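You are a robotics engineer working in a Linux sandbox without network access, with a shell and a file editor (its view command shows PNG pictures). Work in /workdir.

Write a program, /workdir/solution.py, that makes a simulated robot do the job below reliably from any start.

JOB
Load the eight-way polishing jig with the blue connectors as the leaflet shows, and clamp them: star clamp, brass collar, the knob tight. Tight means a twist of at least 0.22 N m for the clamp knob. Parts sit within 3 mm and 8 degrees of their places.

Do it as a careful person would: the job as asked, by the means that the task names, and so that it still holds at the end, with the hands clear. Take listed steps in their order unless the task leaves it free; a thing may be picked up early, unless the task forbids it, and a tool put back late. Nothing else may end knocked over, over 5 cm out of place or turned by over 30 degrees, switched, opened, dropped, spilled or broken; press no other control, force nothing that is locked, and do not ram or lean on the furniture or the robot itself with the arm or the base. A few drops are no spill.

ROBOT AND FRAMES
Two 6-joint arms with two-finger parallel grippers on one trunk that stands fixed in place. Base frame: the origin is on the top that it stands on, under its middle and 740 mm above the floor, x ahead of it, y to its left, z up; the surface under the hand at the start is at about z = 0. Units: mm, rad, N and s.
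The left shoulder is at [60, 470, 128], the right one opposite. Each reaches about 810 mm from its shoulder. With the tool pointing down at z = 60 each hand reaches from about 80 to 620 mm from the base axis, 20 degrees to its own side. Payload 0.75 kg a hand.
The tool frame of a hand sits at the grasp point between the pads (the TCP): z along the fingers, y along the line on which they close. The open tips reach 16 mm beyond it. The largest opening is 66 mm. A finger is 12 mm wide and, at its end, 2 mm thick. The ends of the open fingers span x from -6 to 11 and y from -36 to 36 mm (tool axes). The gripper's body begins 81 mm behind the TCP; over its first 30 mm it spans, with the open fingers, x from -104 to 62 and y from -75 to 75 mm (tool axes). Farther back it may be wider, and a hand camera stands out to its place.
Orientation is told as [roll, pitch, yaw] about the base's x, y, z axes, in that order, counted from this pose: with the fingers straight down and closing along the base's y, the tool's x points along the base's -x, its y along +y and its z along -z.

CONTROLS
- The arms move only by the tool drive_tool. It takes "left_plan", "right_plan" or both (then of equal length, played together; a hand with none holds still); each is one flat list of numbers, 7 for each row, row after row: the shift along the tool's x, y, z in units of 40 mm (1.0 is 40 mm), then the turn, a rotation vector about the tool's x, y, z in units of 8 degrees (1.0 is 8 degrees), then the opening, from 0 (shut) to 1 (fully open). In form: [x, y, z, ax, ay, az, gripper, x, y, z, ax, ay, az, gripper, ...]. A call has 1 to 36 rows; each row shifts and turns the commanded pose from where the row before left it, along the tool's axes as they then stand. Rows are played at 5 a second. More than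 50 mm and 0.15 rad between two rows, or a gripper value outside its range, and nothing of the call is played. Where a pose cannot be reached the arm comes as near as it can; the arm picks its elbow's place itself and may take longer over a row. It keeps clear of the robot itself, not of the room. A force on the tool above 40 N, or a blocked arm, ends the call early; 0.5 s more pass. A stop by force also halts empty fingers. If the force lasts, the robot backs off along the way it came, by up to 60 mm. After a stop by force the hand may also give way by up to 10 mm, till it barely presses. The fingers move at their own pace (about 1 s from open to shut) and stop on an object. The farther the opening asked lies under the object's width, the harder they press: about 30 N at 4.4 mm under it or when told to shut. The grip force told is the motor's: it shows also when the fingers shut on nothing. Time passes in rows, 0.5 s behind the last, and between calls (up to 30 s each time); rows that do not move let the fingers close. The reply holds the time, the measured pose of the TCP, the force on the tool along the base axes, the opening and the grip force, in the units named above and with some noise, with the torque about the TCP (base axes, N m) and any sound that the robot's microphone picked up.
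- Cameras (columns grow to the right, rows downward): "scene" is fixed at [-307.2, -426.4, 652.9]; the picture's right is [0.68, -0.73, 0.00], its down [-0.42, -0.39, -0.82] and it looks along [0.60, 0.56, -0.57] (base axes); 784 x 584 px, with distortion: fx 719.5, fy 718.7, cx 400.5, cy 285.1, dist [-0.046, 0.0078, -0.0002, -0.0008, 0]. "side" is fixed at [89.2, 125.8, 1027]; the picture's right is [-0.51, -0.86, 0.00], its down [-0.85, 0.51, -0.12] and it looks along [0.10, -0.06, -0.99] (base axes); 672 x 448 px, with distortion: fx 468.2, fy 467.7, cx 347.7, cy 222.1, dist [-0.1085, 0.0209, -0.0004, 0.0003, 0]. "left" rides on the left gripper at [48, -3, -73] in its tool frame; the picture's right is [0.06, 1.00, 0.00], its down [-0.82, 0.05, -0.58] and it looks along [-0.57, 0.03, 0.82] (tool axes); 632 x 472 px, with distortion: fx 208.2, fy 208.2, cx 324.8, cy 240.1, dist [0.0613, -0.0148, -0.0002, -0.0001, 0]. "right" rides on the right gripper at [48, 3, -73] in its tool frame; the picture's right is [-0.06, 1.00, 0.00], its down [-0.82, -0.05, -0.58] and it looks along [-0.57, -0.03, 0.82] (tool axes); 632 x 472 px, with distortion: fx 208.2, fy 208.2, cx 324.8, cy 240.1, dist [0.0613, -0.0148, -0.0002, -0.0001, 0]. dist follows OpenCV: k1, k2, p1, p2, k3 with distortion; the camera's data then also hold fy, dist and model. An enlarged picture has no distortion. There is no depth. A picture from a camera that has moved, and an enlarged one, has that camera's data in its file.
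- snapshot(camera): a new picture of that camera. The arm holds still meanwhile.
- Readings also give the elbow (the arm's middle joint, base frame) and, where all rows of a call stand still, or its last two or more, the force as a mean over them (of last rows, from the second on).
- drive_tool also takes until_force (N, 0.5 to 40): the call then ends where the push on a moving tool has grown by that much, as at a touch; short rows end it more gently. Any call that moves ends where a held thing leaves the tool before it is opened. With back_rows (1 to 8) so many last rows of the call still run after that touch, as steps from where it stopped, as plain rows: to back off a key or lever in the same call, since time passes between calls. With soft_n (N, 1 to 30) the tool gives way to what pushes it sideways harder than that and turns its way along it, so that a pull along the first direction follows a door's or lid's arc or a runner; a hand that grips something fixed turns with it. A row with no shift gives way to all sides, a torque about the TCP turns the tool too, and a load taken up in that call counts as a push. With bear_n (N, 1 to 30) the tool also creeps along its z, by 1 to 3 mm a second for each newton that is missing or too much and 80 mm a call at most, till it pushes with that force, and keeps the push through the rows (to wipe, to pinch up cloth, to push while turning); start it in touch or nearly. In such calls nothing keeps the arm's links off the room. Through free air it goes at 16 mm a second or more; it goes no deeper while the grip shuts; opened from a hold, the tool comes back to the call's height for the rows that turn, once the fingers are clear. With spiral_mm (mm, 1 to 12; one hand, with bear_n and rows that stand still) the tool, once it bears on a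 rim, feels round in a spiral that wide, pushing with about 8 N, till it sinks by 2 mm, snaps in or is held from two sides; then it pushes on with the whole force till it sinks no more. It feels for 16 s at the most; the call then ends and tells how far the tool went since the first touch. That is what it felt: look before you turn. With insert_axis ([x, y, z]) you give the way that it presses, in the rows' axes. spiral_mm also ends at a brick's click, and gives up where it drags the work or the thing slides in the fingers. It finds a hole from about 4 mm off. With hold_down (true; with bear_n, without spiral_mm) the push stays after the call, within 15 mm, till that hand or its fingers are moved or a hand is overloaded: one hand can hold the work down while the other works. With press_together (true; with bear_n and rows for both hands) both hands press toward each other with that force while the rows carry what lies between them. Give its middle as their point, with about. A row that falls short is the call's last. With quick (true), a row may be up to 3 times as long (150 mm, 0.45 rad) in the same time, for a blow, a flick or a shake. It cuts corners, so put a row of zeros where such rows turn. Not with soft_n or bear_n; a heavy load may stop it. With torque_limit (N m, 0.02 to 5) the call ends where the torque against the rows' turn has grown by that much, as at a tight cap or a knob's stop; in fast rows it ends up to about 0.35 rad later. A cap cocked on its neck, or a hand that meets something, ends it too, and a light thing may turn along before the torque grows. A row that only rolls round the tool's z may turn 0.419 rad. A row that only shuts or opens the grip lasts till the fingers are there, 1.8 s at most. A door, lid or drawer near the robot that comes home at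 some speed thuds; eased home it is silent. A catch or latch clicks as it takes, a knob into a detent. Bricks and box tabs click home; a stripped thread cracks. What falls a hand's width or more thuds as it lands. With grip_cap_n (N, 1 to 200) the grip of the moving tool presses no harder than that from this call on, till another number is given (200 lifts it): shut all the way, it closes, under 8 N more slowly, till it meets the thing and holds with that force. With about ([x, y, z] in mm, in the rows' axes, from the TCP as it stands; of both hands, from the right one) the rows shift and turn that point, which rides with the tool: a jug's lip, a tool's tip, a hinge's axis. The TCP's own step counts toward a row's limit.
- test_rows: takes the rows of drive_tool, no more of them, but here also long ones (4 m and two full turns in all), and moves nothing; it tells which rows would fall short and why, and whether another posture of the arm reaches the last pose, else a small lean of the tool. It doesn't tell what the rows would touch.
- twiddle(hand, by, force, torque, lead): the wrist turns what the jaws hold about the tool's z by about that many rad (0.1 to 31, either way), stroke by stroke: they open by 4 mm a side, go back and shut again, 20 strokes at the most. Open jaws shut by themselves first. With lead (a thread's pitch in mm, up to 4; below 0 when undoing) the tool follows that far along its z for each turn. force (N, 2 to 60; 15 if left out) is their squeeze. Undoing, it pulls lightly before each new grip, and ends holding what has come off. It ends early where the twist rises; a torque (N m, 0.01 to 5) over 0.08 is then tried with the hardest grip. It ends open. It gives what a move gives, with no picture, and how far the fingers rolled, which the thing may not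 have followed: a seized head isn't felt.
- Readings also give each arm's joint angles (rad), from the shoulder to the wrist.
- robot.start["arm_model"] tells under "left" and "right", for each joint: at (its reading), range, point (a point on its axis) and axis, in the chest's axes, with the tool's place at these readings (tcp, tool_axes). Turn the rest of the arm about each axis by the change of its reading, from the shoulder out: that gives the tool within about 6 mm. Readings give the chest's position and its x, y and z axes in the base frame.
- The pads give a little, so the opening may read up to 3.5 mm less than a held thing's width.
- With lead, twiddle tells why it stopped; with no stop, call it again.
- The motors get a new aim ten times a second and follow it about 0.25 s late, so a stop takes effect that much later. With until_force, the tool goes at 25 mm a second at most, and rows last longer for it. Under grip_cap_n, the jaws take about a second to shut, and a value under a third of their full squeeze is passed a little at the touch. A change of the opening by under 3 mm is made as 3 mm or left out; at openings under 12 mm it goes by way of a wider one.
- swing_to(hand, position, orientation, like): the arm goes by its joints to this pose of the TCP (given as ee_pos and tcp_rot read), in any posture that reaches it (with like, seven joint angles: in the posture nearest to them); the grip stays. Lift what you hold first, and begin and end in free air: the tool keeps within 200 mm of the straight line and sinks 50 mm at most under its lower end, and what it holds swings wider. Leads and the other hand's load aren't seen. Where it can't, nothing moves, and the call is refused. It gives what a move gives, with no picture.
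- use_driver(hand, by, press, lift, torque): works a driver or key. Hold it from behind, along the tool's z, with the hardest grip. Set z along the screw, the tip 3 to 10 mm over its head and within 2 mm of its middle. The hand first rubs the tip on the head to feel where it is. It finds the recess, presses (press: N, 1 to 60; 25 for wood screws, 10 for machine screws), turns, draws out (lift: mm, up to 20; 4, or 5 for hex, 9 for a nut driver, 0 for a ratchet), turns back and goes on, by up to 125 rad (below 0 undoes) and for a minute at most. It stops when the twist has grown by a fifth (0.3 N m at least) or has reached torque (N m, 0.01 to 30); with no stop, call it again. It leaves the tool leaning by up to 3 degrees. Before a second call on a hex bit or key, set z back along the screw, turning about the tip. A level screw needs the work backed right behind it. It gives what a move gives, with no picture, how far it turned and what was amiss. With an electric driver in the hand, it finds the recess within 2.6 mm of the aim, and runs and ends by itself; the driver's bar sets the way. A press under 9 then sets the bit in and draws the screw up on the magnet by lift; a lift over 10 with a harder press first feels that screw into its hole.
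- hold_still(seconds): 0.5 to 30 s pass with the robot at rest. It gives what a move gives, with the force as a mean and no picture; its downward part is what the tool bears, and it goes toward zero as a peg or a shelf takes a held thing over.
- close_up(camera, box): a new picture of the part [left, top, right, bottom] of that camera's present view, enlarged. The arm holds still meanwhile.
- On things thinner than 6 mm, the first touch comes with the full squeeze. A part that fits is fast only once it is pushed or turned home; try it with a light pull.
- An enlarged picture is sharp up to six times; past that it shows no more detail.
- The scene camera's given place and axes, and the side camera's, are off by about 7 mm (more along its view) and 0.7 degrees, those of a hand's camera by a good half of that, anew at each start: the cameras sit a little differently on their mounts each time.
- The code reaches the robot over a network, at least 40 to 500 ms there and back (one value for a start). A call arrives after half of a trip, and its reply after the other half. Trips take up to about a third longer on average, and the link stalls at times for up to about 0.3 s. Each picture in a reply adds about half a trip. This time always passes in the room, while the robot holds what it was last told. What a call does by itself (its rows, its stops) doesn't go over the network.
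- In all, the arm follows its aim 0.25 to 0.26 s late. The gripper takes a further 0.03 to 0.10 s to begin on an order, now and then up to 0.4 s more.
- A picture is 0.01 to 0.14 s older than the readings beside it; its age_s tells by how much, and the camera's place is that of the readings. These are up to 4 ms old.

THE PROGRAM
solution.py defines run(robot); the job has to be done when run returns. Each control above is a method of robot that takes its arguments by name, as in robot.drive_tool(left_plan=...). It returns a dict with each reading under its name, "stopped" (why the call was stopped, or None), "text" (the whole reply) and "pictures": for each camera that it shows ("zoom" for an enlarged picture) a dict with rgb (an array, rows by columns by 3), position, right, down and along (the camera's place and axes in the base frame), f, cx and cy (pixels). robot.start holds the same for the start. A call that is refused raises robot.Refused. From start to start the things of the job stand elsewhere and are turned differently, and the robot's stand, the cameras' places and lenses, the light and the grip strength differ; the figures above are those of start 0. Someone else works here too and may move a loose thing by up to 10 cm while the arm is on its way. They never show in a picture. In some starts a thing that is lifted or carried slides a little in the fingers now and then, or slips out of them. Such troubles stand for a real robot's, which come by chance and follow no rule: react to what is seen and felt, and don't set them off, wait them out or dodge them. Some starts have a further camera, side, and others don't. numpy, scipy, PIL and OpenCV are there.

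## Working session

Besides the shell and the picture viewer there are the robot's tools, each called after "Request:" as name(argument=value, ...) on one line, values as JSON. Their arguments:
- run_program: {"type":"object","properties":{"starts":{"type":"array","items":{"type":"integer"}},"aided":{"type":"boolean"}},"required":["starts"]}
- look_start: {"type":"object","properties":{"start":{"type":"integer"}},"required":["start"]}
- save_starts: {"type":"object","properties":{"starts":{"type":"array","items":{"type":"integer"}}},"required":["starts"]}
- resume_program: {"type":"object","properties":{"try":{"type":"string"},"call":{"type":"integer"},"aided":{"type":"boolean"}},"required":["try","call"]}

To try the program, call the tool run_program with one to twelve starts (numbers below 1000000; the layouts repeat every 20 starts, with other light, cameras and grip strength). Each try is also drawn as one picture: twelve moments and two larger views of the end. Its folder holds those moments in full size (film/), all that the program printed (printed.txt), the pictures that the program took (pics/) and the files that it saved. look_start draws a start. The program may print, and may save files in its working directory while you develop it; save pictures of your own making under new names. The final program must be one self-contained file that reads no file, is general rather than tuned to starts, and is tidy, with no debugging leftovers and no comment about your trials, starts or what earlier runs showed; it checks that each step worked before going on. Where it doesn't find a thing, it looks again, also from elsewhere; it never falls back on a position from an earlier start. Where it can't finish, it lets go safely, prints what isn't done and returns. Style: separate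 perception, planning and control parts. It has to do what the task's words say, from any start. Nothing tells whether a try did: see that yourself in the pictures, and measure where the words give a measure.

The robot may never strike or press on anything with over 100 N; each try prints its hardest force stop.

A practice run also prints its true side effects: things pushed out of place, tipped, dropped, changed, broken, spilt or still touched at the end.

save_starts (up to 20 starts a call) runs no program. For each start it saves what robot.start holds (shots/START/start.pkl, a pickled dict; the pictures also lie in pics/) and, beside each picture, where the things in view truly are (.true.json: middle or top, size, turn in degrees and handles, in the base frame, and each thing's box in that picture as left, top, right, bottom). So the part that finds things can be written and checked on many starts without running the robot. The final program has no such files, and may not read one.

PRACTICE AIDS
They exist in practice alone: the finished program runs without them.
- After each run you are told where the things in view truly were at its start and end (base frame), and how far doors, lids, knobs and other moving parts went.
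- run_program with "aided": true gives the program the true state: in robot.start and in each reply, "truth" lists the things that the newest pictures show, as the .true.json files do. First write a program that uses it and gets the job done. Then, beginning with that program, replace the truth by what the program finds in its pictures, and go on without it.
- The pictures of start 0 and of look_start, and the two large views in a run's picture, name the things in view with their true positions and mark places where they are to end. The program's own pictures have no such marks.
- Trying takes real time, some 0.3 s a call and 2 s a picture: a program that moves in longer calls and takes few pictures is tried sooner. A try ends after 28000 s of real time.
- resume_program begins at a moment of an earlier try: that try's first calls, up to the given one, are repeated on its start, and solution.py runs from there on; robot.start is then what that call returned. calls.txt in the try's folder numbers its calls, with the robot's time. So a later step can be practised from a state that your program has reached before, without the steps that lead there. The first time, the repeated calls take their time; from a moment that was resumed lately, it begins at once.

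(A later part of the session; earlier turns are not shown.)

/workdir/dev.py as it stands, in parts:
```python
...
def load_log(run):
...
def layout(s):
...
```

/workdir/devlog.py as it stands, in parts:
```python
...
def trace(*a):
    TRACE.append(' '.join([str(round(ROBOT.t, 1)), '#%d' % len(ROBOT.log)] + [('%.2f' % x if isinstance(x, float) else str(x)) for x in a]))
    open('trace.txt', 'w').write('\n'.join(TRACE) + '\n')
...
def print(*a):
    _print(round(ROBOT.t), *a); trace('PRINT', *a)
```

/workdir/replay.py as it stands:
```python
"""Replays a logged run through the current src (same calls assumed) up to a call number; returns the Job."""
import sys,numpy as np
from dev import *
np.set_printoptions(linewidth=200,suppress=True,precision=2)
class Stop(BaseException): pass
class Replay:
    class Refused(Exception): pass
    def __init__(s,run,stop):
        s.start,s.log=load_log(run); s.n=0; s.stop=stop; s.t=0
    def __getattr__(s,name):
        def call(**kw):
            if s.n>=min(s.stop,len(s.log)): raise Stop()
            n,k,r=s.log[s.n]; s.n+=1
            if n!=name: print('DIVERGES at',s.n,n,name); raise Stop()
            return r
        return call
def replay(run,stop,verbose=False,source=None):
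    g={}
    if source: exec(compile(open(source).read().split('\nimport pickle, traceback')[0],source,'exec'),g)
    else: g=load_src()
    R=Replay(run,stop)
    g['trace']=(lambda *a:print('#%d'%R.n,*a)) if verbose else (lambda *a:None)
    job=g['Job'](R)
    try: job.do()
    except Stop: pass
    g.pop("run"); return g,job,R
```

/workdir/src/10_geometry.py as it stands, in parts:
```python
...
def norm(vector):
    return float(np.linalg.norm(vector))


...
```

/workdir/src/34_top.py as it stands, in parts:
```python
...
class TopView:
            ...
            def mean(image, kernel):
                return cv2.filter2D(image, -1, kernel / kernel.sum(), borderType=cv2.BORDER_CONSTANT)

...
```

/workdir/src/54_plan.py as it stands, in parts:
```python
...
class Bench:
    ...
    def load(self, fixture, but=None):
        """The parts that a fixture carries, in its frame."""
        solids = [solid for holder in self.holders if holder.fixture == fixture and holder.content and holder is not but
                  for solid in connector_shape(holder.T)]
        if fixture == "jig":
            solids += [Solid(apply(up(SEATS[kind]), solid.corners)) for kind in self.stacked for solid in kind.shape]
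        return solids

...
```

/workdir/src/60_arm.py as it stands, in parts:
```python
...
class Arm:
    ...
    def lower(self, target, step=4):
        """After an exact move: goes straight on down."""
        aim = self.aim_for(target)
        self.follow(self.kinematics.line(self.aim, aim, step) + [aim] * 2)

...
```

View /tmp/m.png

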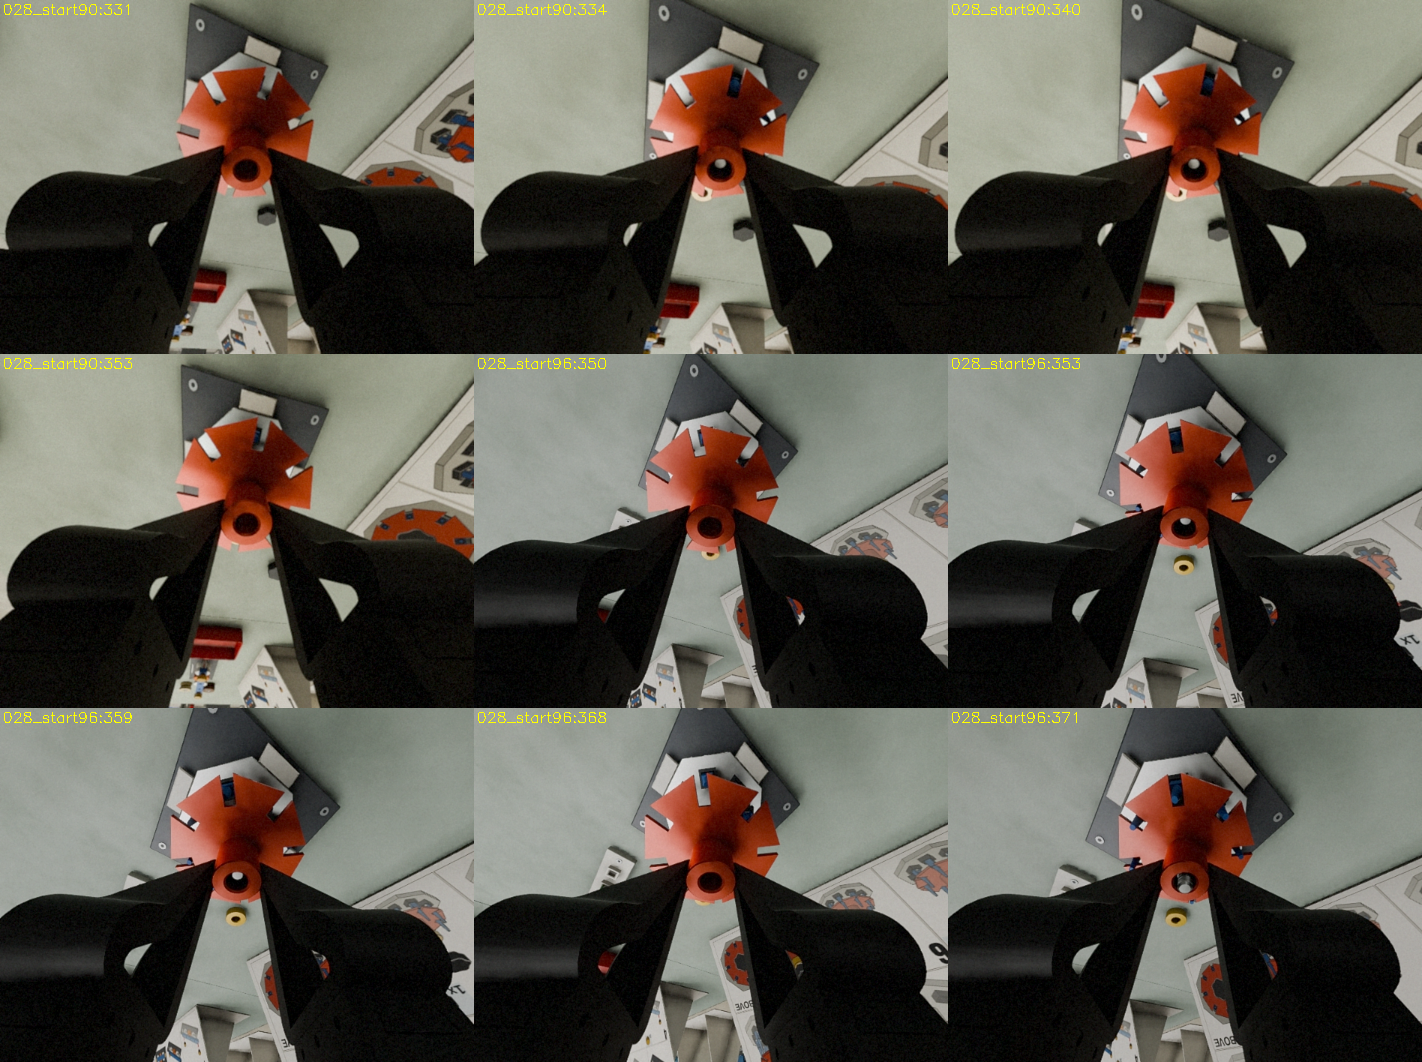

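```bash
cd /workdir && cat dev.py t21.py && python3 - <<'E'
from dev import *
np.set_printoptions(linewidth=200,suppress=True,precision=1)
s,log=load_log('028_start90')
for n in (331,334,340,353):
    r=log[n-1][2]
    print(n, r.keys() if n==331 else '')
    for t in r.get('truth',[]): print('   ',t)
    break
E
```

```text
import json,cv2,numpy as np,glob,os,pickle
def load_src(*names):
    g={}
    for f in sorted(glob.glob('/workdir/src/*.py')):
        if not names or any(os.path.basename(f).startswith(n) for n in names):
            exec(compile(open(f).read(),f,'exec'),g)
    return g
def loadpic(path):
    path=path.replace('.png','')
    j=json.load(open(path+'.json'))
    p={k:(np.array(v) if isinstance(v,list) else v) for k,v in j.items()}
    p['rgb']=cv2.imread(path+'.png')[:,:,::-1].copy()
    return p
def overlay(g,view,items,name=None,k=1,screens=(),crop=None):
    im=cv2.resize(view.rgb[:,:,::-1].astype(np.uint8),None,fx=k,fy=k,interpolation=cv2.INTER_CUBIC)
    for n,(solids,T) in enumerate(items):
        o=g['Outline'](view,solids,T,screens,spacing=4.0)
        for a in o.pixels: cv2.circle(im,tuple(np.round(((a+.5)*k-.5)*8).astype(int)),7,[(255,0,255),(0,255,255),(0,255,0),(0,128,255)][n%4],-1,cv2.LINE_AA,3)
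    if crop: im=im[crop[1]*k:crop[3]*k,crop[0]*k:crop[2]*k]
    if name: cv2.imwrite(name,im)
    return im
def load_log(run):
    start,log=pickle.load(open(f'/workdir/runs/{run}/log.pkl','rb'))
    files=[f for f in sorted(glob.glob(f'/workdir/runs/{run}/pics/*.png'),key=lambda f:int(os.path.basename(f).split('_')[0])) if not os.path.basename(f).startswith('000')]
    n=sum(len(r.get('pictures') or {}) for _,_,r in log);files=files[len(files)-n:];i=0
    class Pic(dict):
        def __missing__(s,k):
            if k=='rgb': return cv2.imread(s['file'])[:,:,::-1].copy()
            raise KeyError(k)
    for name,kw,r in log:
        for c in list(r.get('pictures') or {}):
            r['pictures'][c]=Pic(r['pictures'][c],file=files[i]);i+=1
    start['pictures']={c:loadpic(f'/workdir/start0/pics/000_{c}') for c in('left','right')}
    for c in start['pictures']:
        f=f'/workdir/runs/{run}/pics/000_{c}'
        if os.path.exists(f+'.json'): start['pictures'][c]=loadpic(f)
        else:
            p=[r['pictures'][c] for _,_,r in log if c in (r.get('pictures') or {})]
            if p: start['pictures'][c]=p[0]
    return start,log
def layout(s):
    out={}
    for f in glob.glob(f'/workdir/shots/{s%20}/pics/*.true.json'):
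        for t in json.load(open(f))['things']:
            if t['name'] in('star clamp','brass collar','clamp knob'): out[t['name'].split()[0 if t['name'][0]=='s' else 1]]=t['centre'][:2]+[t['yaw']]
    j={0:(305,0),10:(305,0),11:(305,0),1:(255,0),12:(255,0),3:(255,100),4:(255,100),5:(305,150),6:(305,150),9:(305,150),19:(255,50)}.get(s%20,(305,50))
    out['jig']=list(j)+[0];out['L']=[j[0]-65,j[1]+215,0];out['R']=[j[0]-65,j[1]-215,0]
    return out
from replay import *
import sys
run=sys.argv[1]
g={}; src=f'/workdir/runs/{run}/solution.py'
exec(compile(open(src).read().split('\nimport pickle, traceback')[0],src,'exec'),g)
R=Replay(run,10000); g['trace']=lambda *a:None; g['print']=lambda *a:None
Shot=g['Shot']; o=Shot.sight; out=[]
J=g['JIG'].shape
octa=[s for i,s in enumerate(J) if i in(1,2,3,4) or i>=13]; plate=[s for i,s in enumerate(J) if i==0 or 5<=i<13]
def sight(s,name,kind,others=(),reach=.04):
    f=o(s,name,kind,others,reach)
    if name=='jig' and f is not None and R.n>int(sys.argv[2]):
        T=g['inverse'](s.camera)@f; scr=s.screens()+[(others,T,1.0)]
        a=g['fit_outline'](s.view,plate,T,g['doubt_of'](1,[.003,.003,.03]),[.02,.01,.007],scr+[(octa,T,0)])
        b=g['fit_outline'](s.view,octa,a.T,g['doubt_of']([1,1,.2],[.001,.001,.05]),[.02,.01,.007],scr+[(plate[1:],T,0)])
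        e=g['six_of'](g['inverse'](a.T)@b.T); out.append(f'#{R.n} {e[0]:.1f},{e[1]:.1f},{e[5]*57.3:.1f}({b.support:.1f})')
    return f
Shot.sight=sight
try: g['Job'](R).do()
except Stop: pass
print(run,' '.join(out[:-8][::6]+out[-8:]))
331 dict_keys(['stopped', 'text', 'taken', 'truth', 'pictures'])
    {'name': 'unpolished connector', 'centre': [342.0, 0.0, 48.0], 'size': [9.0, 7.0, 52.0], 'yaw': 90.0, 'tilt': 0, 'foot_top_z': [22.0, 74.0]}
    {'name': 'unpolished connector', 'centre': [331.0, 26.0, 48.0], 'size': [9.0, 7.0, 52.0], 'yaw': 135.0, 'tilt': 0, 'foot_top_z': [22.0, 74.0]}
    {'name': 'unpolished connector', 'centre': [306.0, 36.0, 48.0], 'size': [9.0, 7.0, 52.0], 'yaw': -180.0, 'tilt': 0, 'foot_top_z': [22.0, 74.0]}
    {'name': 'unpolished connector', 'centre': [280.0, 26.0, 48.0], 'size': [9.0, 7.0, 52.0], 'yaw': -135.0, 'tilt': 0, 'foot_top_z': [22.0, 74.0]}
    {'name': 'unpolished connector', 'centre': [280.0, -25.0, 48.0], 'size': [9.0, 7.0, 52.0], 'yaw': -45.0, 'tilt': 0, 'foot_top_z': [22.0, 74.0]}
    {'name': 'unpolished connector', 'centre': [306.0, -36.0, 48.0], 'size': [9.0, 7.0, 52.0], 'yaw': 0.0, 'tilt': 0, 'foot_top_z': [22.0, 74.0]}
    {'name': 'unpolished connector', 'centre': [269.0, 0.0, 48.0], 'size': [9.0, 7.0, 52.0], 'yaw': 90.0, 'tilt': 0, 'foot_top_z': [22.0, 74.0]}
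    {'name': 'unpolished connector', 'centre': [331.0, -25.0, 48.0], 'size': [9.0, 7.0, 52.0], 'yaw': 45.0, 'tilt': 0, 'foot_top_z': [22.0, 74.0]}
    {'name': 'star clamp', 'centre': [305.0, 0.0, 124.0], 'size': [92.0, 92.0, 34.0], 'yaw': 135.0, 'tilt': 0, 'foot_top_z': [106.0, 141.0]}
    {'name': 'brass collar', 'centre': [315.0, -97.0, 6.0], 'size': [32.0, 30.0, 12.0], 'yaw': -153.0, 'tilt': 0, 'foot_top_z': [0.0, 12.0]}
    {'name': 'clamp knob', 'centre': [401.0, -157.0, 10.0], 'size': [37.0, 37.0, 20.0], 'yaw': -161.0, 'tilt': 0, 'foot_top_z': [0.0, 20.0]}
    {'name': 'eight-way polishing jig', 'centre': [305.0, 0.0, 56.0], 'size': [104.0, 104.0, 88.0], 'yaw': -90.0, 'tilt': 0, 'foot_top_z': [12.0, 100.0]}
    {'name': 'brass thumb nut', 'centre': [305.0, -600.0, 53.0], 'size': [28.0, 28.0, 15.0], 'yaw': -90.0, 'tilt': 0, 'foot_top_z': [46.0, 61.0]}
    {'name': 'scrap tray', 'centre': [310.0, -460.0, 18.0], 'size': [120.0, 160.0, 35.0], 'yaw': -90.0, 'tilt': 0, 'foot_top_z': [0.0, 35.0]}
    {'name': 'unpolished connector', 'centre': [240.0, -183.0, 36.0], 'size': [9.0, 7.0, 52.0], 'yaw': -90.0, 'tilt': 0, 'foot_top_z': [10.0, 62.0]}
    {'name': 'unpolished connector', 'centre': [240.0, 215.0, 36.0], 'size': [9.0, 7.0, 52.0], 'yaw': -90.0, 'tilt': 0, 'foot_top_z': [10.0, 62.0]}
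```

```bash
cd /workdir && python3 - <<'E'
from dev import *
np.set_printoptions(linewidth=200,suppress=True,precision=1)
for run,ns in (('028_start90',(331,334,338,340,344,353,356)),('028_start96',(350,353,357,359,363,368,371,373))):
    s,log=load_log(run)
    for n in ns:
        r=log[n-1][2]
        T=r.get('truth',[])
        jig=[t for t in T if 'jig' in t['name']]
        if not jig: continue
        j=jig[0]
        print(run,n,'jig',j['centre'],j['yaw'],[ (t['centre'],t['yaw'],t['tilt']) for t in T if 'star' in t['name']])
        print('    ',[ (int(t['centre'][0]-j['centre'][0]),int(t['centre'][1]-j['centre'][1]),int(t['centre'][2]),int(t['yaw']),t['tilt']) for t in T if 'unpol' in t['name'] and abs(t['centre'][1]-j['centre'][1])<50])
E
```

```text
028_start90 331 jig [305.0, 0.0, 56.0] -90.0 [([305.0, 0.0, 124.0], 135.0, 0)]
     [(37, 0, 48, 90, 0), (26, 26, 48, 135, 0), (1, 36, 48, -180, 0), (-25, 26, 48, -135, 0), (-25, -25, 48, -45, 0), (1, -36, 48, 0, 0), (-36, 0, 48, 90, 0), (26, -25, 48, 45, 0)]
028_start90 334 jig [305.0, 0.0, 56.0] -90.0 [([306.0, 0.0, 91.0], 140.0, 0)]
     [(37, 0, 48, 90, 0), (26, 25, 48, 135, 0), (1, 36, 48, -180, 0), (-25, 26, 48, -135, 0), (-25, -26, 48, -45, 0), (1, -36, 48, 0, 0), (-35, 0, 48, 90, 0), (26, -25, 48, 45, 0)]
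028_start90 338 jig [305.0, 0.0, 56.0] -90.0 [([306.0, -1.0, 91.0], 140.0, 0)]
     [(37, 0, 48, 90, 0), (26, 25, 48, 135, 0), (1, 36, 48, -180, 0), (-25, 25, 48, -135, 0), (-25, -26, 48, -45, 0), (1, -36, 48, 0, 0), (-35, 0, 48, 90, 0), (26, -26, 48, 45, 0)]
028_start90 340 jig [305.0, 0.0, 56.0] -90.0 [([306.0, 0.0, 91.0], 140.0, 0)]
     [(37, 0, 48, 90, 1), (26, 25, 48, 135, 1), (0, 36, 48, -180, 0), (-25, 25, 48, -135, 0), (-25, -26, 48, -45, 1), (1, -37, 48, 0, 1), (-35, -1, 48, 90, 0), (26, -26, 48, 45, 0)]
028_start90 344 jig [305.0, 0.0, 56.0] -90.0 [([303.0, 1.0, 145.0], 141.0, 0)]
     [(37, 0, 48, 90, 0), (26, 25, 48, 135, 0), (0, 36, 48, -180, 0), (-25, 25, 48, -135, 0), (-25, -26, 48, -45, 0), (1, -37, 48, 0, 0), (-35, -1, 48, 90, 0), (26, -26, 48, 45, 0)]
028_start90 353 jig [305.0, 0.0, 56.0] -90.0 [([304.0, 1.0, 120.0], 135.0, 0)]
     [(37, 0, 48, 90, 0), (26, 25, 48, 135, 0), (0, 36, 48, -180, 0), (-25, 25, 48, -135, 0), (-25, -26, 48, -45, 0), (1, -37, 48, 0, 0), (-35, -1, 48, 90, 0), (26, -26, 48, 45, 0)]
028_start90 356 jig [306.0, -1.0, 56.0] -90.0 [([305.0, -1.0, 63.0], 135.0, 0)]
     [(36, 1, 48, 90, 0), (25, 26, 48, 135, 0), (-1, 36, 48, -180, 0), (-26, 26, 48, -135, 0), (-26, -25, 48, -45, 0), (0, -36, 48, 0, 0), (-36, 0, 48, 90, 0), (25, -25, 48, 45, 0)]
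028_start96 350 jig [305.0, 50.0, 56.0] -90.0 [([305.0, 49.0, 124.0], -90.0, 0)]
     [(36, -1, 48, 90, 0), (26, 25, 48, 135, 0), (1, 35, 48, 0, 0), (-25, 25, 48, -135, 0), (-36, 0, 48, -90, 0), (26, -26, 48, 46, 0), (-25, -26, 48, -45, 0), (0, -36, 48, 0, 0)]
028_start96 353 jig [305.0, 50.0, 56.0] -90.0 [([306.0, 49.0, 90.0], -94.0, 5)]
     [(36, -1, 48, 90, 0), (26, 25, 48, 135, 0), (1, 35, 48, 0, 0), (-25, 25, 48, -135, 0), (-36, 0, 48, -90, 0), (25, -26, 48, 46, 1), (-26, -25, 48, -45, 1), (0, -36, 48, 0, 2)]
028_start96 357 jig [305.0, 50.0, 56.0] -90.0 [([306.0, 49.0, 89.0], -95.0, 5)]
     [(36, -1, 48, 90, 0), (26, 25, 48, 135, 0), (1, 35, 48, 0, 0), (-25, 25, 48, -135, 0), (-36, 0, 48, -90, 0), (25, -26, 48, 47, 1), (-26, -25, 48, -45, 1), (0, -36, 48, 0, 2)]
028_start96 359 jig [304.0, 51.0, 56.0] -90.0 [([305.0, 50.0, 90.0], -95.0, 3)]
     [(36, -1, 48, 90, 1), (26, 24, 48, 135, 1), (1, 35, 48, 1, 0), (-25, 25, 48, -135, 0), (-36, 0, 48, -90, 1), (25, -27, 48, 47, 2), (-26, -25, 48, -45, 2), (0, -36, 48, 0, 2)]
028_start96 363 jig [305.0, 51.0, 56.0] -90.0 [([303.0, 52.0, 145.0], -95.0, 5)]
     [(35, 0, 48, 90, 0), (25, 25, 48, 135, 0), (0, 35, 48, 1, 0), (-26, 25, 48, -135, 0), (-37, 0, 48, -90, 0), (25, -26, 48, 47, 0), (-26, -26, 48, -45, 0), (0, -36, 48, 0, 0)]
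028_start96 368 jig [305.0, 51.0, 56.0] -90.0 [([305.0, 49.0, 123.0], -90.0, 0)]
     [(35, 0, 48, 90, 0), (25, 25, 48, 135, 0), (0, 35, 48, 1, 0), (-26, 25, 48, -135, 0), (-37, 0, 48, -90, 0), (25, -26, 48, 47, 0), (-26, -26, 48, -45, 0), (0, -36, 48, 0, 0)]
028_start96 371 jig [305.0, 50.0, 56.0] -90.0 [([306.0, 49.0, 77.0], -91.0, 1)]
     [(36, 0, 48, 90, 0), (26, 25, 48, 135, 0), (0, 35, 48, 1, 0), (-26, 25, 48, -135, 0), (-36, 0, 48, -90, 0), (26, -26, 48, 47, 0), (-25, -26, 48, -45, 0), (0, -36, 48, 0, 0)]
028_start96 373 jig [305.0, 50.0, 56.0] -90.0 [([306.0, 49.0, 69.0], -91.0, 1)]
     [(36, 0, 48, 90, 0), (26, 25, 48, 135, 0), (0, 35, 48, 1, 0), (-25, 25, 48, -135, 1), (-36, 0, 48, -90, 0), (26, -26, 48, 47, 0), (-25, -26, 48, -45, 0), (0, -36, 48, 0, 0)]
```

```bash
cd /workdir && python3 - <<'E'
from dev import *
for run,name,n0 in (('028_start80','star clamp',293),('028_start85','clamp knob',441),('028_start86','brass collar',322),('028_start98','brass collar',345)):
    s,log=load_log(run)
    last=None
    for n in range(1,n0+14):
        r=log[n-1][2]
        for t in r.get('truth',[]) or []:
            if t['name']==name and t['centre']!=last:
                last=t['centre']; print(run,n,log[n-1][0],t['centre'],t['yaw'])
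    print([ (n,log[n-1][0]) for n in range(n0-5,n0+1)])
E
```

```text
028_start80 1 drive_tool [344.0, 327.0, 17.0] 115.0
028_start80 292 drive_tool [442.0, 317.0, 17.0] 115.0
[(288, 'test_rows'), (289, 'drive_tool'), (290, 'close_up'), (291, 'test_rows'), (292, 'drive_tool'), (293, 'snapshot')]
028_start85 1 drive_tool [164.0, 22.0, 10.0] -100.0
028_start85 440 drive_tool [180.0, 86.0, 10.0] -100.0
[(436, 'drive_tool'), (437, 'snapshot'), (438, 'drive_tool'), (439, 'snapshot'), (440, 'drive_tool'), (441, 'snapshot')]
028_start86 1 drive_tool [112.0, -129.0, 6.0] 76.0
028_start86 321 drive_tool [77.0, -169.0, 6.0] 73.0
[(317, 'test_rows'), (318, 'drive_tool'), (319, 'close_up'), (320, 'test_rows'), (321, 'drive_tool'), (322, 'snapshot')]
028_start98 1 drive_tool [357.0, 182.0, 6.0] 122.0
028_start98 344 drive_tool [392.0, 271.0, 6.0] 122.0
[(340, 'drive_tool'), (341, 'snapshot'), (342, 'drive_tool'), (343, 'snapshot'), (344, 'drive_tool'), (345, 'snapshot')]
```

```bash
cd /workdir && cat > endoff.py <<'E'
from dev import *
import sys,re
for d in sorted(glob.glob(f'runs/{sys.argv[1]}_*'),key=lambda d:int(d.split('start')[1])):
    s,log=pickle.load(open(d+'/log.pkl','rb'))
    st=int(d.split('start')[1]); jx,jy,_=layout(st)['jig']
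    T=None
    for _,_,r in log:
        t=r.get('truth') or []
        if sum('unpol' in x['name'] and np.hypot(x['centre'][0]-jx,x['centre'][1]-jy)<45 for x in t)==8: T=t
    if T is None: continue
    C=np.array([x['centre'][:2] for x in T if 'unpol' in x['name'] and np.hypot(x['centre'][0]-jx,x['centre'][1]-jy)<45])-[jx,jy]
    tl=[x['tilt'] for x in T if 'unpol' in x['name'] and np.hypot(x['centre'][0]-jx,x['centre'][1]-jy)<45]
    a=np.round(np.arctan2(C[:,1],C[:,0])/(np.pi/4))*np.pi/4
    N=36*np.c_[np.cos(a),np.sin(a)]; D=C-N
    tang=(D*np.c_[-np.sin(a),np.cos(a)]).sum(1)
    j=[x for x in T if 'jig' in x['name']][0]; star=[x for x in T if 'star' in x['name']]
    tr=open(d+'/trace.txt').read()
    tw=[float(l.split()[3]) for l in tr.split('\n') if ' twist ' in l and 'PRINT' not in l]
    print(st,'max %.1f tang %.1f mean'%(np.linalg.norm(D,axis=1).max(),tang.mean()),D.mean(0).round(1),'jig',np.array(j['centre'][:2])-[jx,jy],j['yaw'],'star yaw',[(x['yaw']+22.5)%45-22.5 for x in star],'tilt',max(tl),'tw',np.round(tw[-6:],2), len(tw))
E
python3 endoff.py 028; python3 endoff.py 027
```

```text
Traceback (most recent call last):
  File "/workdir/endoff.py", line 16, in <module>
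    j=[x for x in T if 'jig' in x['name']][0]; star=[x for x in T if 'star' in x['name']]
      ~~~~~~~~~~~~~~~~~~~~~~~~~~~~~~~~~~~~^^^
IndexError: list index out of range
Traceback (most recent call last):
  File "/workdir/endoff.py", line 16, in <module>
    j=[x for x in T if 'jig' in x['name']][0]; star=[x for x in T if 'star' in x['name']]
      ~~~~~~~~~~~~~~~~~~~~~~~~~~~~~~~~~~~~^^^
IndexError: list index out of range
```

```bash
cd /workdir && sed -i "s/==8: T=t/==8 and any('jig' in x['name'] for x in t): T=t; last=_n/; s/for _,_,r in log:/for _n,(_,_,r) in enumerate(log):/; s/print(st,/print(st,len(log)-last,/" endoff.py && python3 endoff.py 028; python3 endoff.py 027; ls runs/028_start86; cat runs/028_start86/printed.txt | tail -30
```

```text
80 2 max 1.0 tang -0.9 mean [-0. -0.] jig [0. 0.] -92.0 star yaw [-1.0] tilt 1 tw [0.08 0.26 0.34 0.42] 4
82 2 max 2.9 tang -1.8 mean [-0.3 -0. ] jig [0. 0.] -92.0 star yaw [-3.0] tilt 3 tw [0.1  0.22 0.31 0.36 0.36] 5
84 2 max 2.0 tang -1.2 mean [-0.   0.4] jig [0. 0.] -92.0 star yaw [-3.0] tilt 2 tw [0.12 0.32 0.44 0.53] 4
85 2 max 1.6 tang -0.9 mean [ 0.1 -0. ] jig [0. 0.] -92.0 star yaw [-2.0] tilt 2 tw [0.03 0.21 0.36 0.37] 4
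86 2 max 3.0 tang -2.2 mean [-0.5 -0.1] jig [0. 0.] -92.0 star yaw [-3.0] tilt 4 tw [0.04 0.16 0.24 0.34 0.36] 5
87 2 max 1.0 tang -0.6 mean [-0.1  0.1] jig [0. 0.] -92.0 star yaw [-1.0] tilt 2 tw [0.07 0.15 0.38 0.36 0.38] 5
90 2 max 1.0 tang -0.9 mean [-0. -0.] jig [0. 0.] -92.0 star yaw [-2.0] tilt 1 tw [0.1  0.3  0.4  0.42] 4
93 2 max 1.6 tang -0.7 mean [ 0.1 -0. ] jig [0. 0.] -92.0 star yaw [-2.0] tilt 2 tw [0.11 0.2  0.43 0.46] 4
95 2 max 1.6 tang -0.9 mean [-0.  -0.1] jig [0. 0.] -92.0 star yaw [-2.0] tilt 1 tw [0.25 0.32 0.24 0.29 0.36 0.42] 7
96 2 max 1.0 tang -0.9 mean [-0. -0.] jig [0. 0.] -92.0 star yaw [-2.0] tilt 2 tw [0.06 0.27 0.42 0.47] 4
98 2 max 1.0 tang -0.7 mean [ 0.1 -0. ] jig [0. 0.] -92.0 star yaw [-2.0] tilt 2 tw [0.19 0.27 0.45 0.47] 4
99 2 max 2.1 tang -0.9 mean [0.1 0.2] jig [0. 0.] -92.0 star yaw [-2.0] tilt 2 tw [0.26 0.3  0.33 0.27 0.34 0.39] 7
63 2 max 1.6 tang -1.0 mean [-0.1  0.1] jig [0. 0.] -92.0 star yaw [-1.0] tilt 1 tw [-0.02  0.18  0.21  0.39  0.53] 5
68 2 max 1.6 tang -0.9 mean [-0.   0.1] jig [0. 0.] -92.0 star yaw [-2.0] tilt 2 tw [0.07 0.31 0.36 0.38] 4
69 2 max 1.0 tang -0.9 mean [-0. -0.] jig [0. 0.] -92.0 star yaw [-2.0] tilt 2 tw [0.01 0.15 0.26 0.34 0.46] 5
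71 2 max 3.0 tang -1.8 mean [-0.  -0.1] jig [0. 0.] -92.0 star yaw [-3.0] tilt 4 tw [0.01 0.23 0.39 0.41] 4
72 2 max 1.6 tang -0.9 mean [-0.1 -0. ] jig [0. 0.] -92.0 star yaw [-2.0] tilt 1 tw [-0.01  0.11  0.35  0.42  0.41] 5
77 2 max 1.6 tang -0.9 mean [-0.1 -0. ] jig [0. 0.] -92.0 star yaw [-1.0] tilt 1 tw [0.09 0.3  0.34 0.31] 4
calls.txt
film
film.png
log.pkl
pics
printed.txt
solution.py
trace.txt
486 Setback: the brass collar is no longer where it was
780 The knob took a twist of 0.31 N m.
780 Done: eight connectors loaded; star clamp, collar and knob on; the knob tight.
```

```bash
cd /workdir && grep -n "stroke\|twist" runs/028_start86/trace.txt | cut -c1-150; python3 - <<'E'
from dev import *
s,log=pickle.load(open('runs/028_start86/log.pkl','rb'))
for n in range(len(log)-22,len(log)-8):
    name,kw,r=log[n]
    if name=='drive_tool': print(n+1,{k:v for k,v in kw.items() if 'plan' not in k}, r['text'][:900].replace('\n',' | ') if n>len(log)-16 and n<len(log)-13 else '')
E
```

```text
331:662.5 #424 first stroke None 0.10 [-5.6  5.3 -0.4]
338:681.9 #435 stroke 0.06 [-1.   0.4  1.3]
343:698.2 #443 stroke 0.08 [-1.2  1.9  3.6]
346:712.2 #449 stroke 0.06 [-0.5  0.2  0.1]
349:726.4 #455 stroke 0.08 [-2.9  2.3  0.1]
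352:741.2 #461 stroke 0.09 [-2.5  2.6  0.6]
355:755.4 #467 stroke 0.15 [-3.4  4.4  0.4]
362:769.4 #477 stroke ended stopped in row 5 (left hand): the torque grew by the amount asked; the commanded pose is now the measured one 1.82
363:770.6 #478 twist 0.04 0.12 1.82
364:771.8 #479 twist 0.16 0.24 1.78
365:773.0 #480 twist 0.24 0.32 1.75
366:774.1 #481 twist 0.34 0.42 1.73
367:775.3 #482 twist 0.36 0.44 1.69
370:780.3 #487 PRINT The knob took a twist of 0.31 N m.
469 {} 
471 {} 
473 {} 
475 {} 
476 {} t: 767.7 | left_ee_pos: [303.3, 150.0, 117.2] | left_tcp_rot: [0.032, 0.03, 1.594] | left_force: [1.8, -4.2, 7.9] | left_wrist_torque: [0.35, 0.09, 0.07] | left_gripper_width: 34.4 | left_grip_force: 33.1 | left_joint angles: [0.899, 0.194, 0.0, 1.696, 0.045, 1.248, 2.477] | left_elbow: [132.2, 378.9, 411.0] | right_ee_pos: [264.1, -480.0, 218.1] | right_tcp_rot: [-0.002, -0.012, -0.008] | right_force: [0.3, 0.2, 0.1] | right_wrist_torque: [0.0, 0.03, 0.0] | right_gripper_width: 44.6 | right_grip_force: 0.1 | right_joint angles: [-0.047, -0.522, 0.0, 2.093, -0.002, 1.56, -0.038] | right_elbow: [-37.8, -464.9, 417.9] | left joints allow a turn about the tool's z of: [5.411, -0.524] | chest position: [-0.0, -0.1, 127.9] | chest axes: [[1.0, 0.0, 0.0001], [0.0, 1.0, 0.0], [-0.0001, 0.0, 1.0]]
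477 {'torque_limit': 0.15} t: 769.4 | left_ee_pos: [302.9, 149.9, 117.0] | left_tcp_rot: [0.007, 0.042, 0.934] | left_force: [2.7, -2.5, 0.5] | left_wrist_torque: [-0.05, 0.11, -0.2] | left_gripper_width: 34.4 | left_grip_force: 33.1 | left_joint angles: [0.901, 0.194, 0.0, 1.698, 0.045, 1.248, 1.819] | left_elbow: [132.2, 378.9, 411.0] | right_ee_pos: [264.1, -480.0, 218.1] | right_tcp_rot: [-0.002, -0.012, -0.008] | right_force: [0.2, 0.0, 0.0] | right_wrist_torque: [0.03, 0.01, 0.03] | right_gripper_width: 44.6 | right_grip_force: 0.1 | right_joint angles: [-0.047, -0.522, 0.0, 2.093, -0.002, 1.56, -0.038] | right_elbow: [-37.8, -464.9, 417.9] | left joints allow a turn about the tool's z of: [4.887, -1.222] | chest position: [-0.0, -0.1, 127.9] | chest axes: [[1.0, 0.0, 0.0], [0.0, 1.0, 0.0], [0.0, 0.0, 1.0]] | stopped in row 5 (left hand): the torque grew by the amount asked; the commanded pose is now the measured one
478 {} 
479 {} 
480 {} 
481 {} 
482 {} 
```

```bash
cd /workdir && python3 - <<'E'
from dev import *
s,log=pickle.load(open('runs/028_start86/log.pkl','rb'))
for n in (479,481):
    name,kw,r=log[n]
    print(n+1,r['text'].replace('\n',' | ')); print([k for k in r])
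for n,(name,kw,r) in enumerate(log):
    if 'mean' in r['text'].lower(): print(n+1,name,[l for l in r['text'].split('\n') if 'mean' in l.lower()]); break
E
```

```text
480 t: 773.0 | left_ee_pos: [303.1, 150.3, 117.0] | left_tcp_rot: [0.005, 0.042, 0.869] | left_force: [-1.9, 1.1, -0.8] | left_mean force: [-1.73, 1.28, -0.68] | left_wrist_torque: [-0.27, -0.33, 0.32] | left_gripper_width: 34.4 | left_grip_force: 33.0 | left_joint angles: [0.901, 0.194, 0.0, 1.698, 0.045, 1.248, 1.754] | left_elbow: [132.2, 378.9, 411.0] | right_ee_pos: [264.1, -480.0, 218.1] | right_tcp_rot: [-0.002, -0.012, -0.008] | right_force: [-0.2, 0.3, 0.1] | right_mean force: [-0.14, 0.16, 0.02] | right_wrist_torque: [-0.02, 0.02, 0.01] | right_gripper_width: 44.6 | right_grip_force: 0.1 | right_joint angles: [-0.047, -0.522, 0.0, 2.093, -0.002, 1.56, -0.04] | right_elbow: [-37.8, -464.9, 417.9] | left joints allow a turn about the tool's z of: [4.712, -1.222] | chest position: [-0.0, -0.1, 127.9] | chest axes: [[1.0, 0.0, 0.0], [0.0, 1.0, 0.0], [0.0, 0.0, 1.0]]
['stopped', 'text', 't', 'left_ee_pos', 'left_tcp_rot', 'left_force', 'left_mean force', 'left_wrist_torque', 'left_gripper_width', 'left_grip_force', 'left_joint angles', 'left_elbow', 'right_ee_pos', 'right_tcp_rot', 'right_force', 'right_mean force', 'right_wrist_torque', 'right_gripper_width', 'right_grip_force', 'right_joint angles', 'right_elbow', "left joints allow a turn about the tool's z of", 'chest position', 'chest axes', 'truth', 'pictures']
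482 t: 775.3 | left_ee_pos: [302.9, 150.2, 117.0] | left_tcp_rot: [0.003, 0.042, 0.804] | left_force: [-1.7, 2.1, -2.4] | left_mean force: [-2.08, 1.51, -1.91] | left_wrist_torque: [-0.33, -0.38, 0.44] | left_gripper_width: 34.4 | left_grip_force: 33.2 | left_joint angles: [0.901, 0.194, 0.0, 1.698, 0.045, 1.248, 1.689] | left_elbow: [132.2, 378.9, 411.0] | right_ee_pos: [264.1, -480.0, 218.1] | right_tcp_rot: [-0.002, -0.012, -0.008] | right_force: [0.8, 0.3, 0.5] | right_mean force: [0.38, 0.1, -0.21] | right_wrist_torque: [0.03, -0.02, -0.05] | right_gripper_width: 44.6 | right_grip_force: 0.0 | right_joint angles: [-0.047, -0.522, 0.0, 2.093, -0.002, 1.56, -0.04] | right_elbow: [-37.8, -464.9, 417.9] | left joints allow a turn about the tool's z of: [4.712, -1.396] | chest position: [-0.0, -0.1, 127.9] | chest axes: [[1.0, 0.0, 0.0], [0.0, 1.0, 0.0], [0.0, 0.0, 1.0]]
['stopped', 'text', 't', 'left_ee_pos', 'left_tcp_rot', 'left_force', 'left_mean force', 'left_wrist_torque', 'left_gripper_width', 'left_grip_force', 'left_joint angles', 'left_elbow', 'right_ee_pos', 'right_tcp_rot', 'right_force', 'right_mean force', 'right_wrist_torque', 'right_gripper_width', 'right_grip_force', 'right_joint angles', 'right_elbow', "left joints allow a turn about the tool's z of", 'chest position', 'chest axes', 'truth', 'pictures']
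1 drive_tool ['left_mean force: [7.64, -0.48, 5.64]', 'right_mean force: [3.71, 0.32, 2.88]']
```

```bash
cd /workdir && python3 - <<'E'
import glob,re,numpy as np
for d in sorted(glob.glob('runs/02[478]_*')):
    prev=None
    for l in open(d+'/trace.txt'):
        if ' around ' in l: prev=np.zeros(6)
        if ' held ' in l:
            v=np.array([float(x) for x in re.findall(r'-?\d+\.\d*',l)][-6:])
            if prev is not None and (np.abs(v-prev)[:3].max()>2.2 or np.abs(v-prev)[3:].max()>.08): print(d[5:],l.strip()[:110],'prev',prev)
            prev=v
E
```

```text
024_start41 489.3 #321 held star clamp 0.87 299 [ 3.75 -3.68  1.05 -0.18 -0.19 -0.  ] prev [ 0.24 -0.08  1.24  0.01  0.   -0.  ]
027_start63 108.7 #53 held blue connector 0.79 93 [-2.28  0.03  0.1  -0.01  0.03 -0.01] prev [0. 0. 0. 0. 0. 0.]
027_start63 302.8 #183 held blue connector 0.90 99 [-2.72 -0.22 -0.2  -0.    0.05  0.  ] prev [0. 0. 0. 0. 0. 0.]
027_start68 271.4 #174 held blue connector 0.72 84 [-2.33 -0.2  -1.33 -0.01  0.01 -0.  ] prev [0. 0. 0. 0. 0. 0.]
027_start69 245.0 #120 held blue connector 0.72 90 [-2.97  0.05  0.55  0.    0.04 -0.  ] prev [0. 0. 0. 0. 0. 0.]
027_start69 469.4 #239 held blue connector 0.81 78 [-1.34  0.08  2.38  0.    0.03  0.01] prev [0. 0. 0. 0. 0. 0.]
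027_start77 287.6 #184 held blue connector 0.84 85 [ 0.98  0.03  2.25  0.    0.   -0.01] prev [0. 0. 0. 0. 0. 0.]
028_start84 129.4 #60 held blue connector 0.74 92 [-2.86  0.1  -1.02 -0.01  0.05  0.01] prev [0. 0. 0. 0. 0. 0.]
028_start84 387.1 #217 held blue connector 0.89 85 [-0.75  0.12  2.26 -0.01  0.02 -0.  ] prev [0. 0. 0. 0. 0. 0.]
028_start85 282.8 #136 held blue connector 0.76 90 [-2.45 -0.22 -0.4  -0.01  0.04 -0.01] prev [0. 0. 0. 0. 0. 0.]
028_start86 211.6 #132 held blue connector 0.82 90 [-2.84  0.05 -0.79  0.    0.03  0.  ] prev [0. 0. 0. 0. 0. 0.]
028_start87 339.0 #196 held blue connector 0.77 86 [ 1.52  0.08  2.93  0.    0.01 -0.01] prev [ 0.64 -0.06  0.42  0.   -0.02 -0.  ]
028_start90 457.0 #291 held blue connector 0.84 98 [-2.27 -0.05 -0.48 -0.    0.02  0.  ] prev [0. 0. 0. 0. 0. 0.]
028_start90 548.5 #344 held star clamp 0.83 301 [ 0.33 -0.34  1.73 -0.01  0.    0.11] prev [ 0.86 -0.55  0.89 -0.01  0.    0.01]
028_start95 195.1 #118 held blue connector 0.85 88 [ 0.95  0.    1.41  0.   -0.05 -0.  ] prev [-2.02 -0.05 -0.27  0.02  0.03  0.  ]
028_start96 642.6 #363 held star clamp 0.93 346 [-1.38  1.71  0.54  0.06  0.06 -0.09] prev [-0.   -0.21  0.11 -0.    0.01 -0.  ]
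028_start98 554.0 #362 held brass collar 0.80 117 [ 0.56  0.12  2.65 -0.02  0.    0.  ] prev [0. 0. 0. 0. 0. 0.]
028_start98 648.6 #415 held clamp knob 0.46 85 [-0.88 -0.15 -0.33 -0.01 -0.   -0.12] prev [-0.51  0.15  1.16  0.01  0.   -0.  ]
028_start99 408.5 #248 held blue connector 0.86 101 [-2.26 -0.04 -1.83 -0.    0.03 -0.01] prev [0. 0. 0. 0. 0. 0.]
028_start99 630.7 #385 held clamp knob 0.59 116 [ 0.17 -0.22  2.68  0.01 -0.01  0.01] prev [0. 0. 0. 0. 0. 0.]
```

```bash
cd /workdir && cat > slides.py <<'E'
from dev import *
import sys
for d in sorted(glob.glob(f'runs/{sys.argv[1]}_*')):
    s,log=pickle.load(open(d+'/log.pkl','rb'))
    cur={'left':[], 'right':[]}; out=[]
    for n,(name,kw,r) in enumerate(log,1):
        if name!='drive_tool' or 'truth' not in r: continue
        h='left' if 'left_plan' in kw else 'right'
        p=np.array(r[h+'_ee_pos']); w=r[h+'_gripper_width']; g=kw[h+'_plan'][-1]
        if g==0 and 'bear_n' not in kw and 'torque_limit' not in kw:
            T=[t for t in r['truth'] if np.linalg.norm(np.array(t['centre'])-p)<40 and 'jig' not in t['name']]
            if T:
                t=min(T,key=lambda t:np.linalg.norm(np.array(t['centre'])-p)); cur[h].append((n,t['name'][:6],round(np.linalg.norm(np.array(t['centre'])-p),1),round(t['centre'][2]-p[2],1),t.get('tilt')))
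        elif cur[h]:
            c=cur[h]; cur[h]=[]
            z=np.array([x[3] for x in c]); tl=np.array([x[4] for x in c])
            if len(c)>2 and (np.abs(np.diff(z)).max()>3.3 or np.abs(np.diff(tl)).max()>4): out.append(c)
    for c in out: print(d[5:],c[0][:2],[(x[3],x[4]) for x in c])
E
python3 slides.py '02[478]' | sed 's/np.float64//g' | cut -c1-220
```

```text
024_start41 (317, 'star c') [((-14.9), 0), ((-15.0), 0), ((-16.8), 14)]
024_start41 (398, 'clamp ') [((-13.9), 0), ((-13.3), 0), ((-13.2), 3), ((-13.9), 0), ((-13.6), 5), ((-13.8), 5)]
024_start74 (156, 'unpoli') [((-7.1), 1), ((-7.9), 1), ((-4.1), 3), ((-4.1), 2), ((-3.9), 3), ((-3.8), 2), ((-4.0), 2), ((-3.7), 2)]
024_start74 (224, 'unpoli') [((-5.6), 1), ((-6.1), 1), ((0.8), 1), ((0.6), 1), ((1.4), 2), ((1.1), 2), ((1.4), 2)]
024_start74 (421, 'clamp ') [((-17.7), 0), ((-18.4), 0), ((-10.8), 0)]
027_start63 (181, 'unpoli') [((-4.0), 0), ((-4.1), 0), ((-9.4), 3), ((-10.2), 3), ((-9.4), 3)]
027_start63 (249, 'unpoli') [((-3.8), 0), ((-3.8), 0), ((-11.2), 1), ((-12.0), 1), ((-11.5), 2), ((-10.6), 2)]
027_start68 (139, 'unpoli') [((-6.5), 0), ((-6.1), 0), ((-2.1), 3), ((-1.7), 3), ((-1.6), 3), ((-1.7), 3), ((-1.9), 2), ((-1.9), 3), ((-1.6), 3)]
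027_start69 (118, 'unpoli') [((-2.2), 1), ((-2.2), 1), ((-7.1), 3), ((-7.0), 4), ((-6.7), 4), ((-7.1), 3), ((-7.1), 3)]
027_start69 (177, 'unpoli') [((-4.9), 0), ((-4.5), 0), ((-5.2), 24), ((-4.6), 3), ((-4.7), 1), ((-4.1), 2), ((-4.8), 2), ((-4.7), 2)]
027_start71 (212, 'unpoli') [((-5.7), 0), ((-5.7), 0), ((-1.7), 1), ((-1.7), 1), ((-1.7), 1), ((-1.5), 1)]
027_start72 (156, 'unpoli') [((-3.2), 0), ((-3.1), 0), ((-7.1), 2), ((-6.8), 2), ((-7.0), 1), ((-7.2), 1), ((-6.9), 1), ((-7.4), 1)]
028_start80 (340, 'brass ') [((-12.4), 0), ((-12.8), 0), ((-11.1), 3), ((-11.3), 14), ((-12.0), 14), ((-12.0), 14), ((-11.8), 14), ((-11.8), 14), ((-11.3), 14)]
028_start84 (138, 'unpoli') [((-2.9), 0), ((-3.2), 0), ((0.6), 2), ((0.0), 2), ((0.2), 3), ((0.4), 3), ((0.0), 3)]
028_start84 (172, 'unpoli') [((-4.3), 2), ((-3.9), 2), ((3.4), 2), ((2.9), 1), ((2.8), 2), ((3.0), 2), ((3.2), 2), ((3.7), 2)]
028_start84 (276, 'unpoli') [((-2.1), 0), ((-2.6), 0), ((-6.2), 2), ((-5.9), 2), ((-6.2), 2), ((-6.1), 2), ((-5.3), 2), ((-5.8), 2)]
028_start85 (134, 'unpoli') [((-6.9), 1), ((-7.0), 1), ((-1.0), 3), ((-1.2), 3), ((-0.5), 3), ((-0.9), 2), ((-0.8), 3), ((-1.1), 3)]
028_start85 (213, 'unpoli') [((-1.4), 0), ((-0.9), 0), ((-1.7), 23), ((-1.1), 3), ((-2.1), 1), ((-2.0), 0), ((-2.0), 1), ((-1.6), 0), ((-1.3), 0), ((-1.8), 0)]
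028_start86 (183, 'unpoli') [((-4.6), 0), ((-4.7), 0), ((-7.4), 24), ((-7.2), 2), ((-6.6), 1), ((-7.1), 1), ((-6.8), 1)]
028_start87 (150, 'unpoli') [((-1.8), 0), ((-1.6), 0), ((-8.5), 3), ((-8.4), 2), ((-8.3), 3), ((-8.2), 3), ((-8.4), 3), ((-8.9), 2)]
028_start87 (230, 'unpoli') [((-2.6), 0), ((-2.4), 1), ((-8.3), 1), ((-8.5), 1), ((-8.8), 1), ((-8.1), 1), ((-8.8), 1), ((-9.0), 1), ((-8.8), 1)]
028_start87 (265, 'unpoli') [((-2.4), 0), ((-2.3), 0), ((-6.5), 0), ((-6.4), 2), ((-6.7), 2), ((-6.6), 1), ((-6.6), 1), ((-6.0), 2), ((-6.7), 2)]
028_start90 (131, 'unpoli') [((-6.9), 0), ((-7.6), 0), ((-3.4), 1), ((-3.4), 2), ((-3.1), 2), ((-3.3), 2), ((-3.7), 2)]
028_start90 (162, 'unpoli') [((-6.5), 0), ((-6.6), 0), ((-1.9), 2), ((-1.5), 2)]
028_start93 (212, 'unpoli') [((-3.5), 0), ((-3.6), 0), ((-8.4), 1), ((-8.1), 1), ((-8.7), 1), ((-7.7), 1)]
028_start95 (114, 'unpoli') [((-4.9), 0), ((-4.7), 0), ((-3.5), 8), ((-3.6), 5), ((-2.9), 5), ((-3.7), 6), ((-3.6), 5), ((-3.1), 5), ((-4.0), 5)]
028_start95 (151, 'unpoli') [((-3.9), 0), ((-4.1), 0), ((0.5), 3), ((0.6), 2), ((0.1), 3), ((0.4), 3)]
028_start95 (227, 'unpoli') [((-6.9), 0), ((-6.3), 0), ((-9.8), 1), ((-9.6), 1), ((-9.5), 1), ((-9.4), 1), ((-9.5), 0)]
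028_start95 (342, 'star c') [((-16.3), 0), ((-15.6), 0), ((-19.4), 1), ((-19.6), 0), ((-20.2), 1), ((-19.6), 1)]
028_start96 (226, 'unpoli') [((-4.4), 0), ((-4.9), 0), ((-8.4), 2), ((-7.0), 5), ((-7.0), 5), ((-6.7), 5), ((-6.7), 5), ((-7.2), 5), ((-7.7), 2)]
028_start96 (361, 'star c') [((-19.4), 3), ((-18.3), 5), ((-19.4), 0), ((-19.3), 0)]
028_start96 (441, 'clamp ') [((-16.4), 0), ((-16.0), 0), ((-20.1), 1), ((-19.8), 1)]
028_start98 (85, 'unpoli') [((-2.7), 0), ((-2.7), 1), ((0.9), 2), ((0.5), 2), ((1.3), 2), ((0.7), 2), ((1.2), 2)]
028_start98 (120, 'unpoli') [((-3.6), 0), ((-3.6), 1), ((1.0), 2), ((1.5), 2), ((1.2), 1)]
028_start98 (151, 'unpoli') [((-5.5), 0), ((-4.8), 0), ((0.8), 3), ((1.4), 2), ((1.5), 3), ((1.0), 4), ((1.5), 3), ((1.5), 2), ((1.1), 3), ((1.1), 3)]
028_start99 (77, 'unpoli') [((-4.5), 0), ((-4.5), 0), ((-7.3), 9), ((-6.8), 5), ((-7.2), 5)]
028_start99 (108, 'unpoli') [((-3.9), 1), ((-3.1), 1), ((-7.4), 2), ((-7.0), 2), ((-6.9), 2), ((-7.4), 2), ((-6.9), 2)]
028_start99 (139, 'unpoli') [((-1.7), 1), ((-1.4), 1), ((-7.5), 6), ((-7.9), 3), ((-7.4), 3), ((-7.8), 4), ((-7.6), 3), ((-7.7), 3), ((-7.9), 3)]
```

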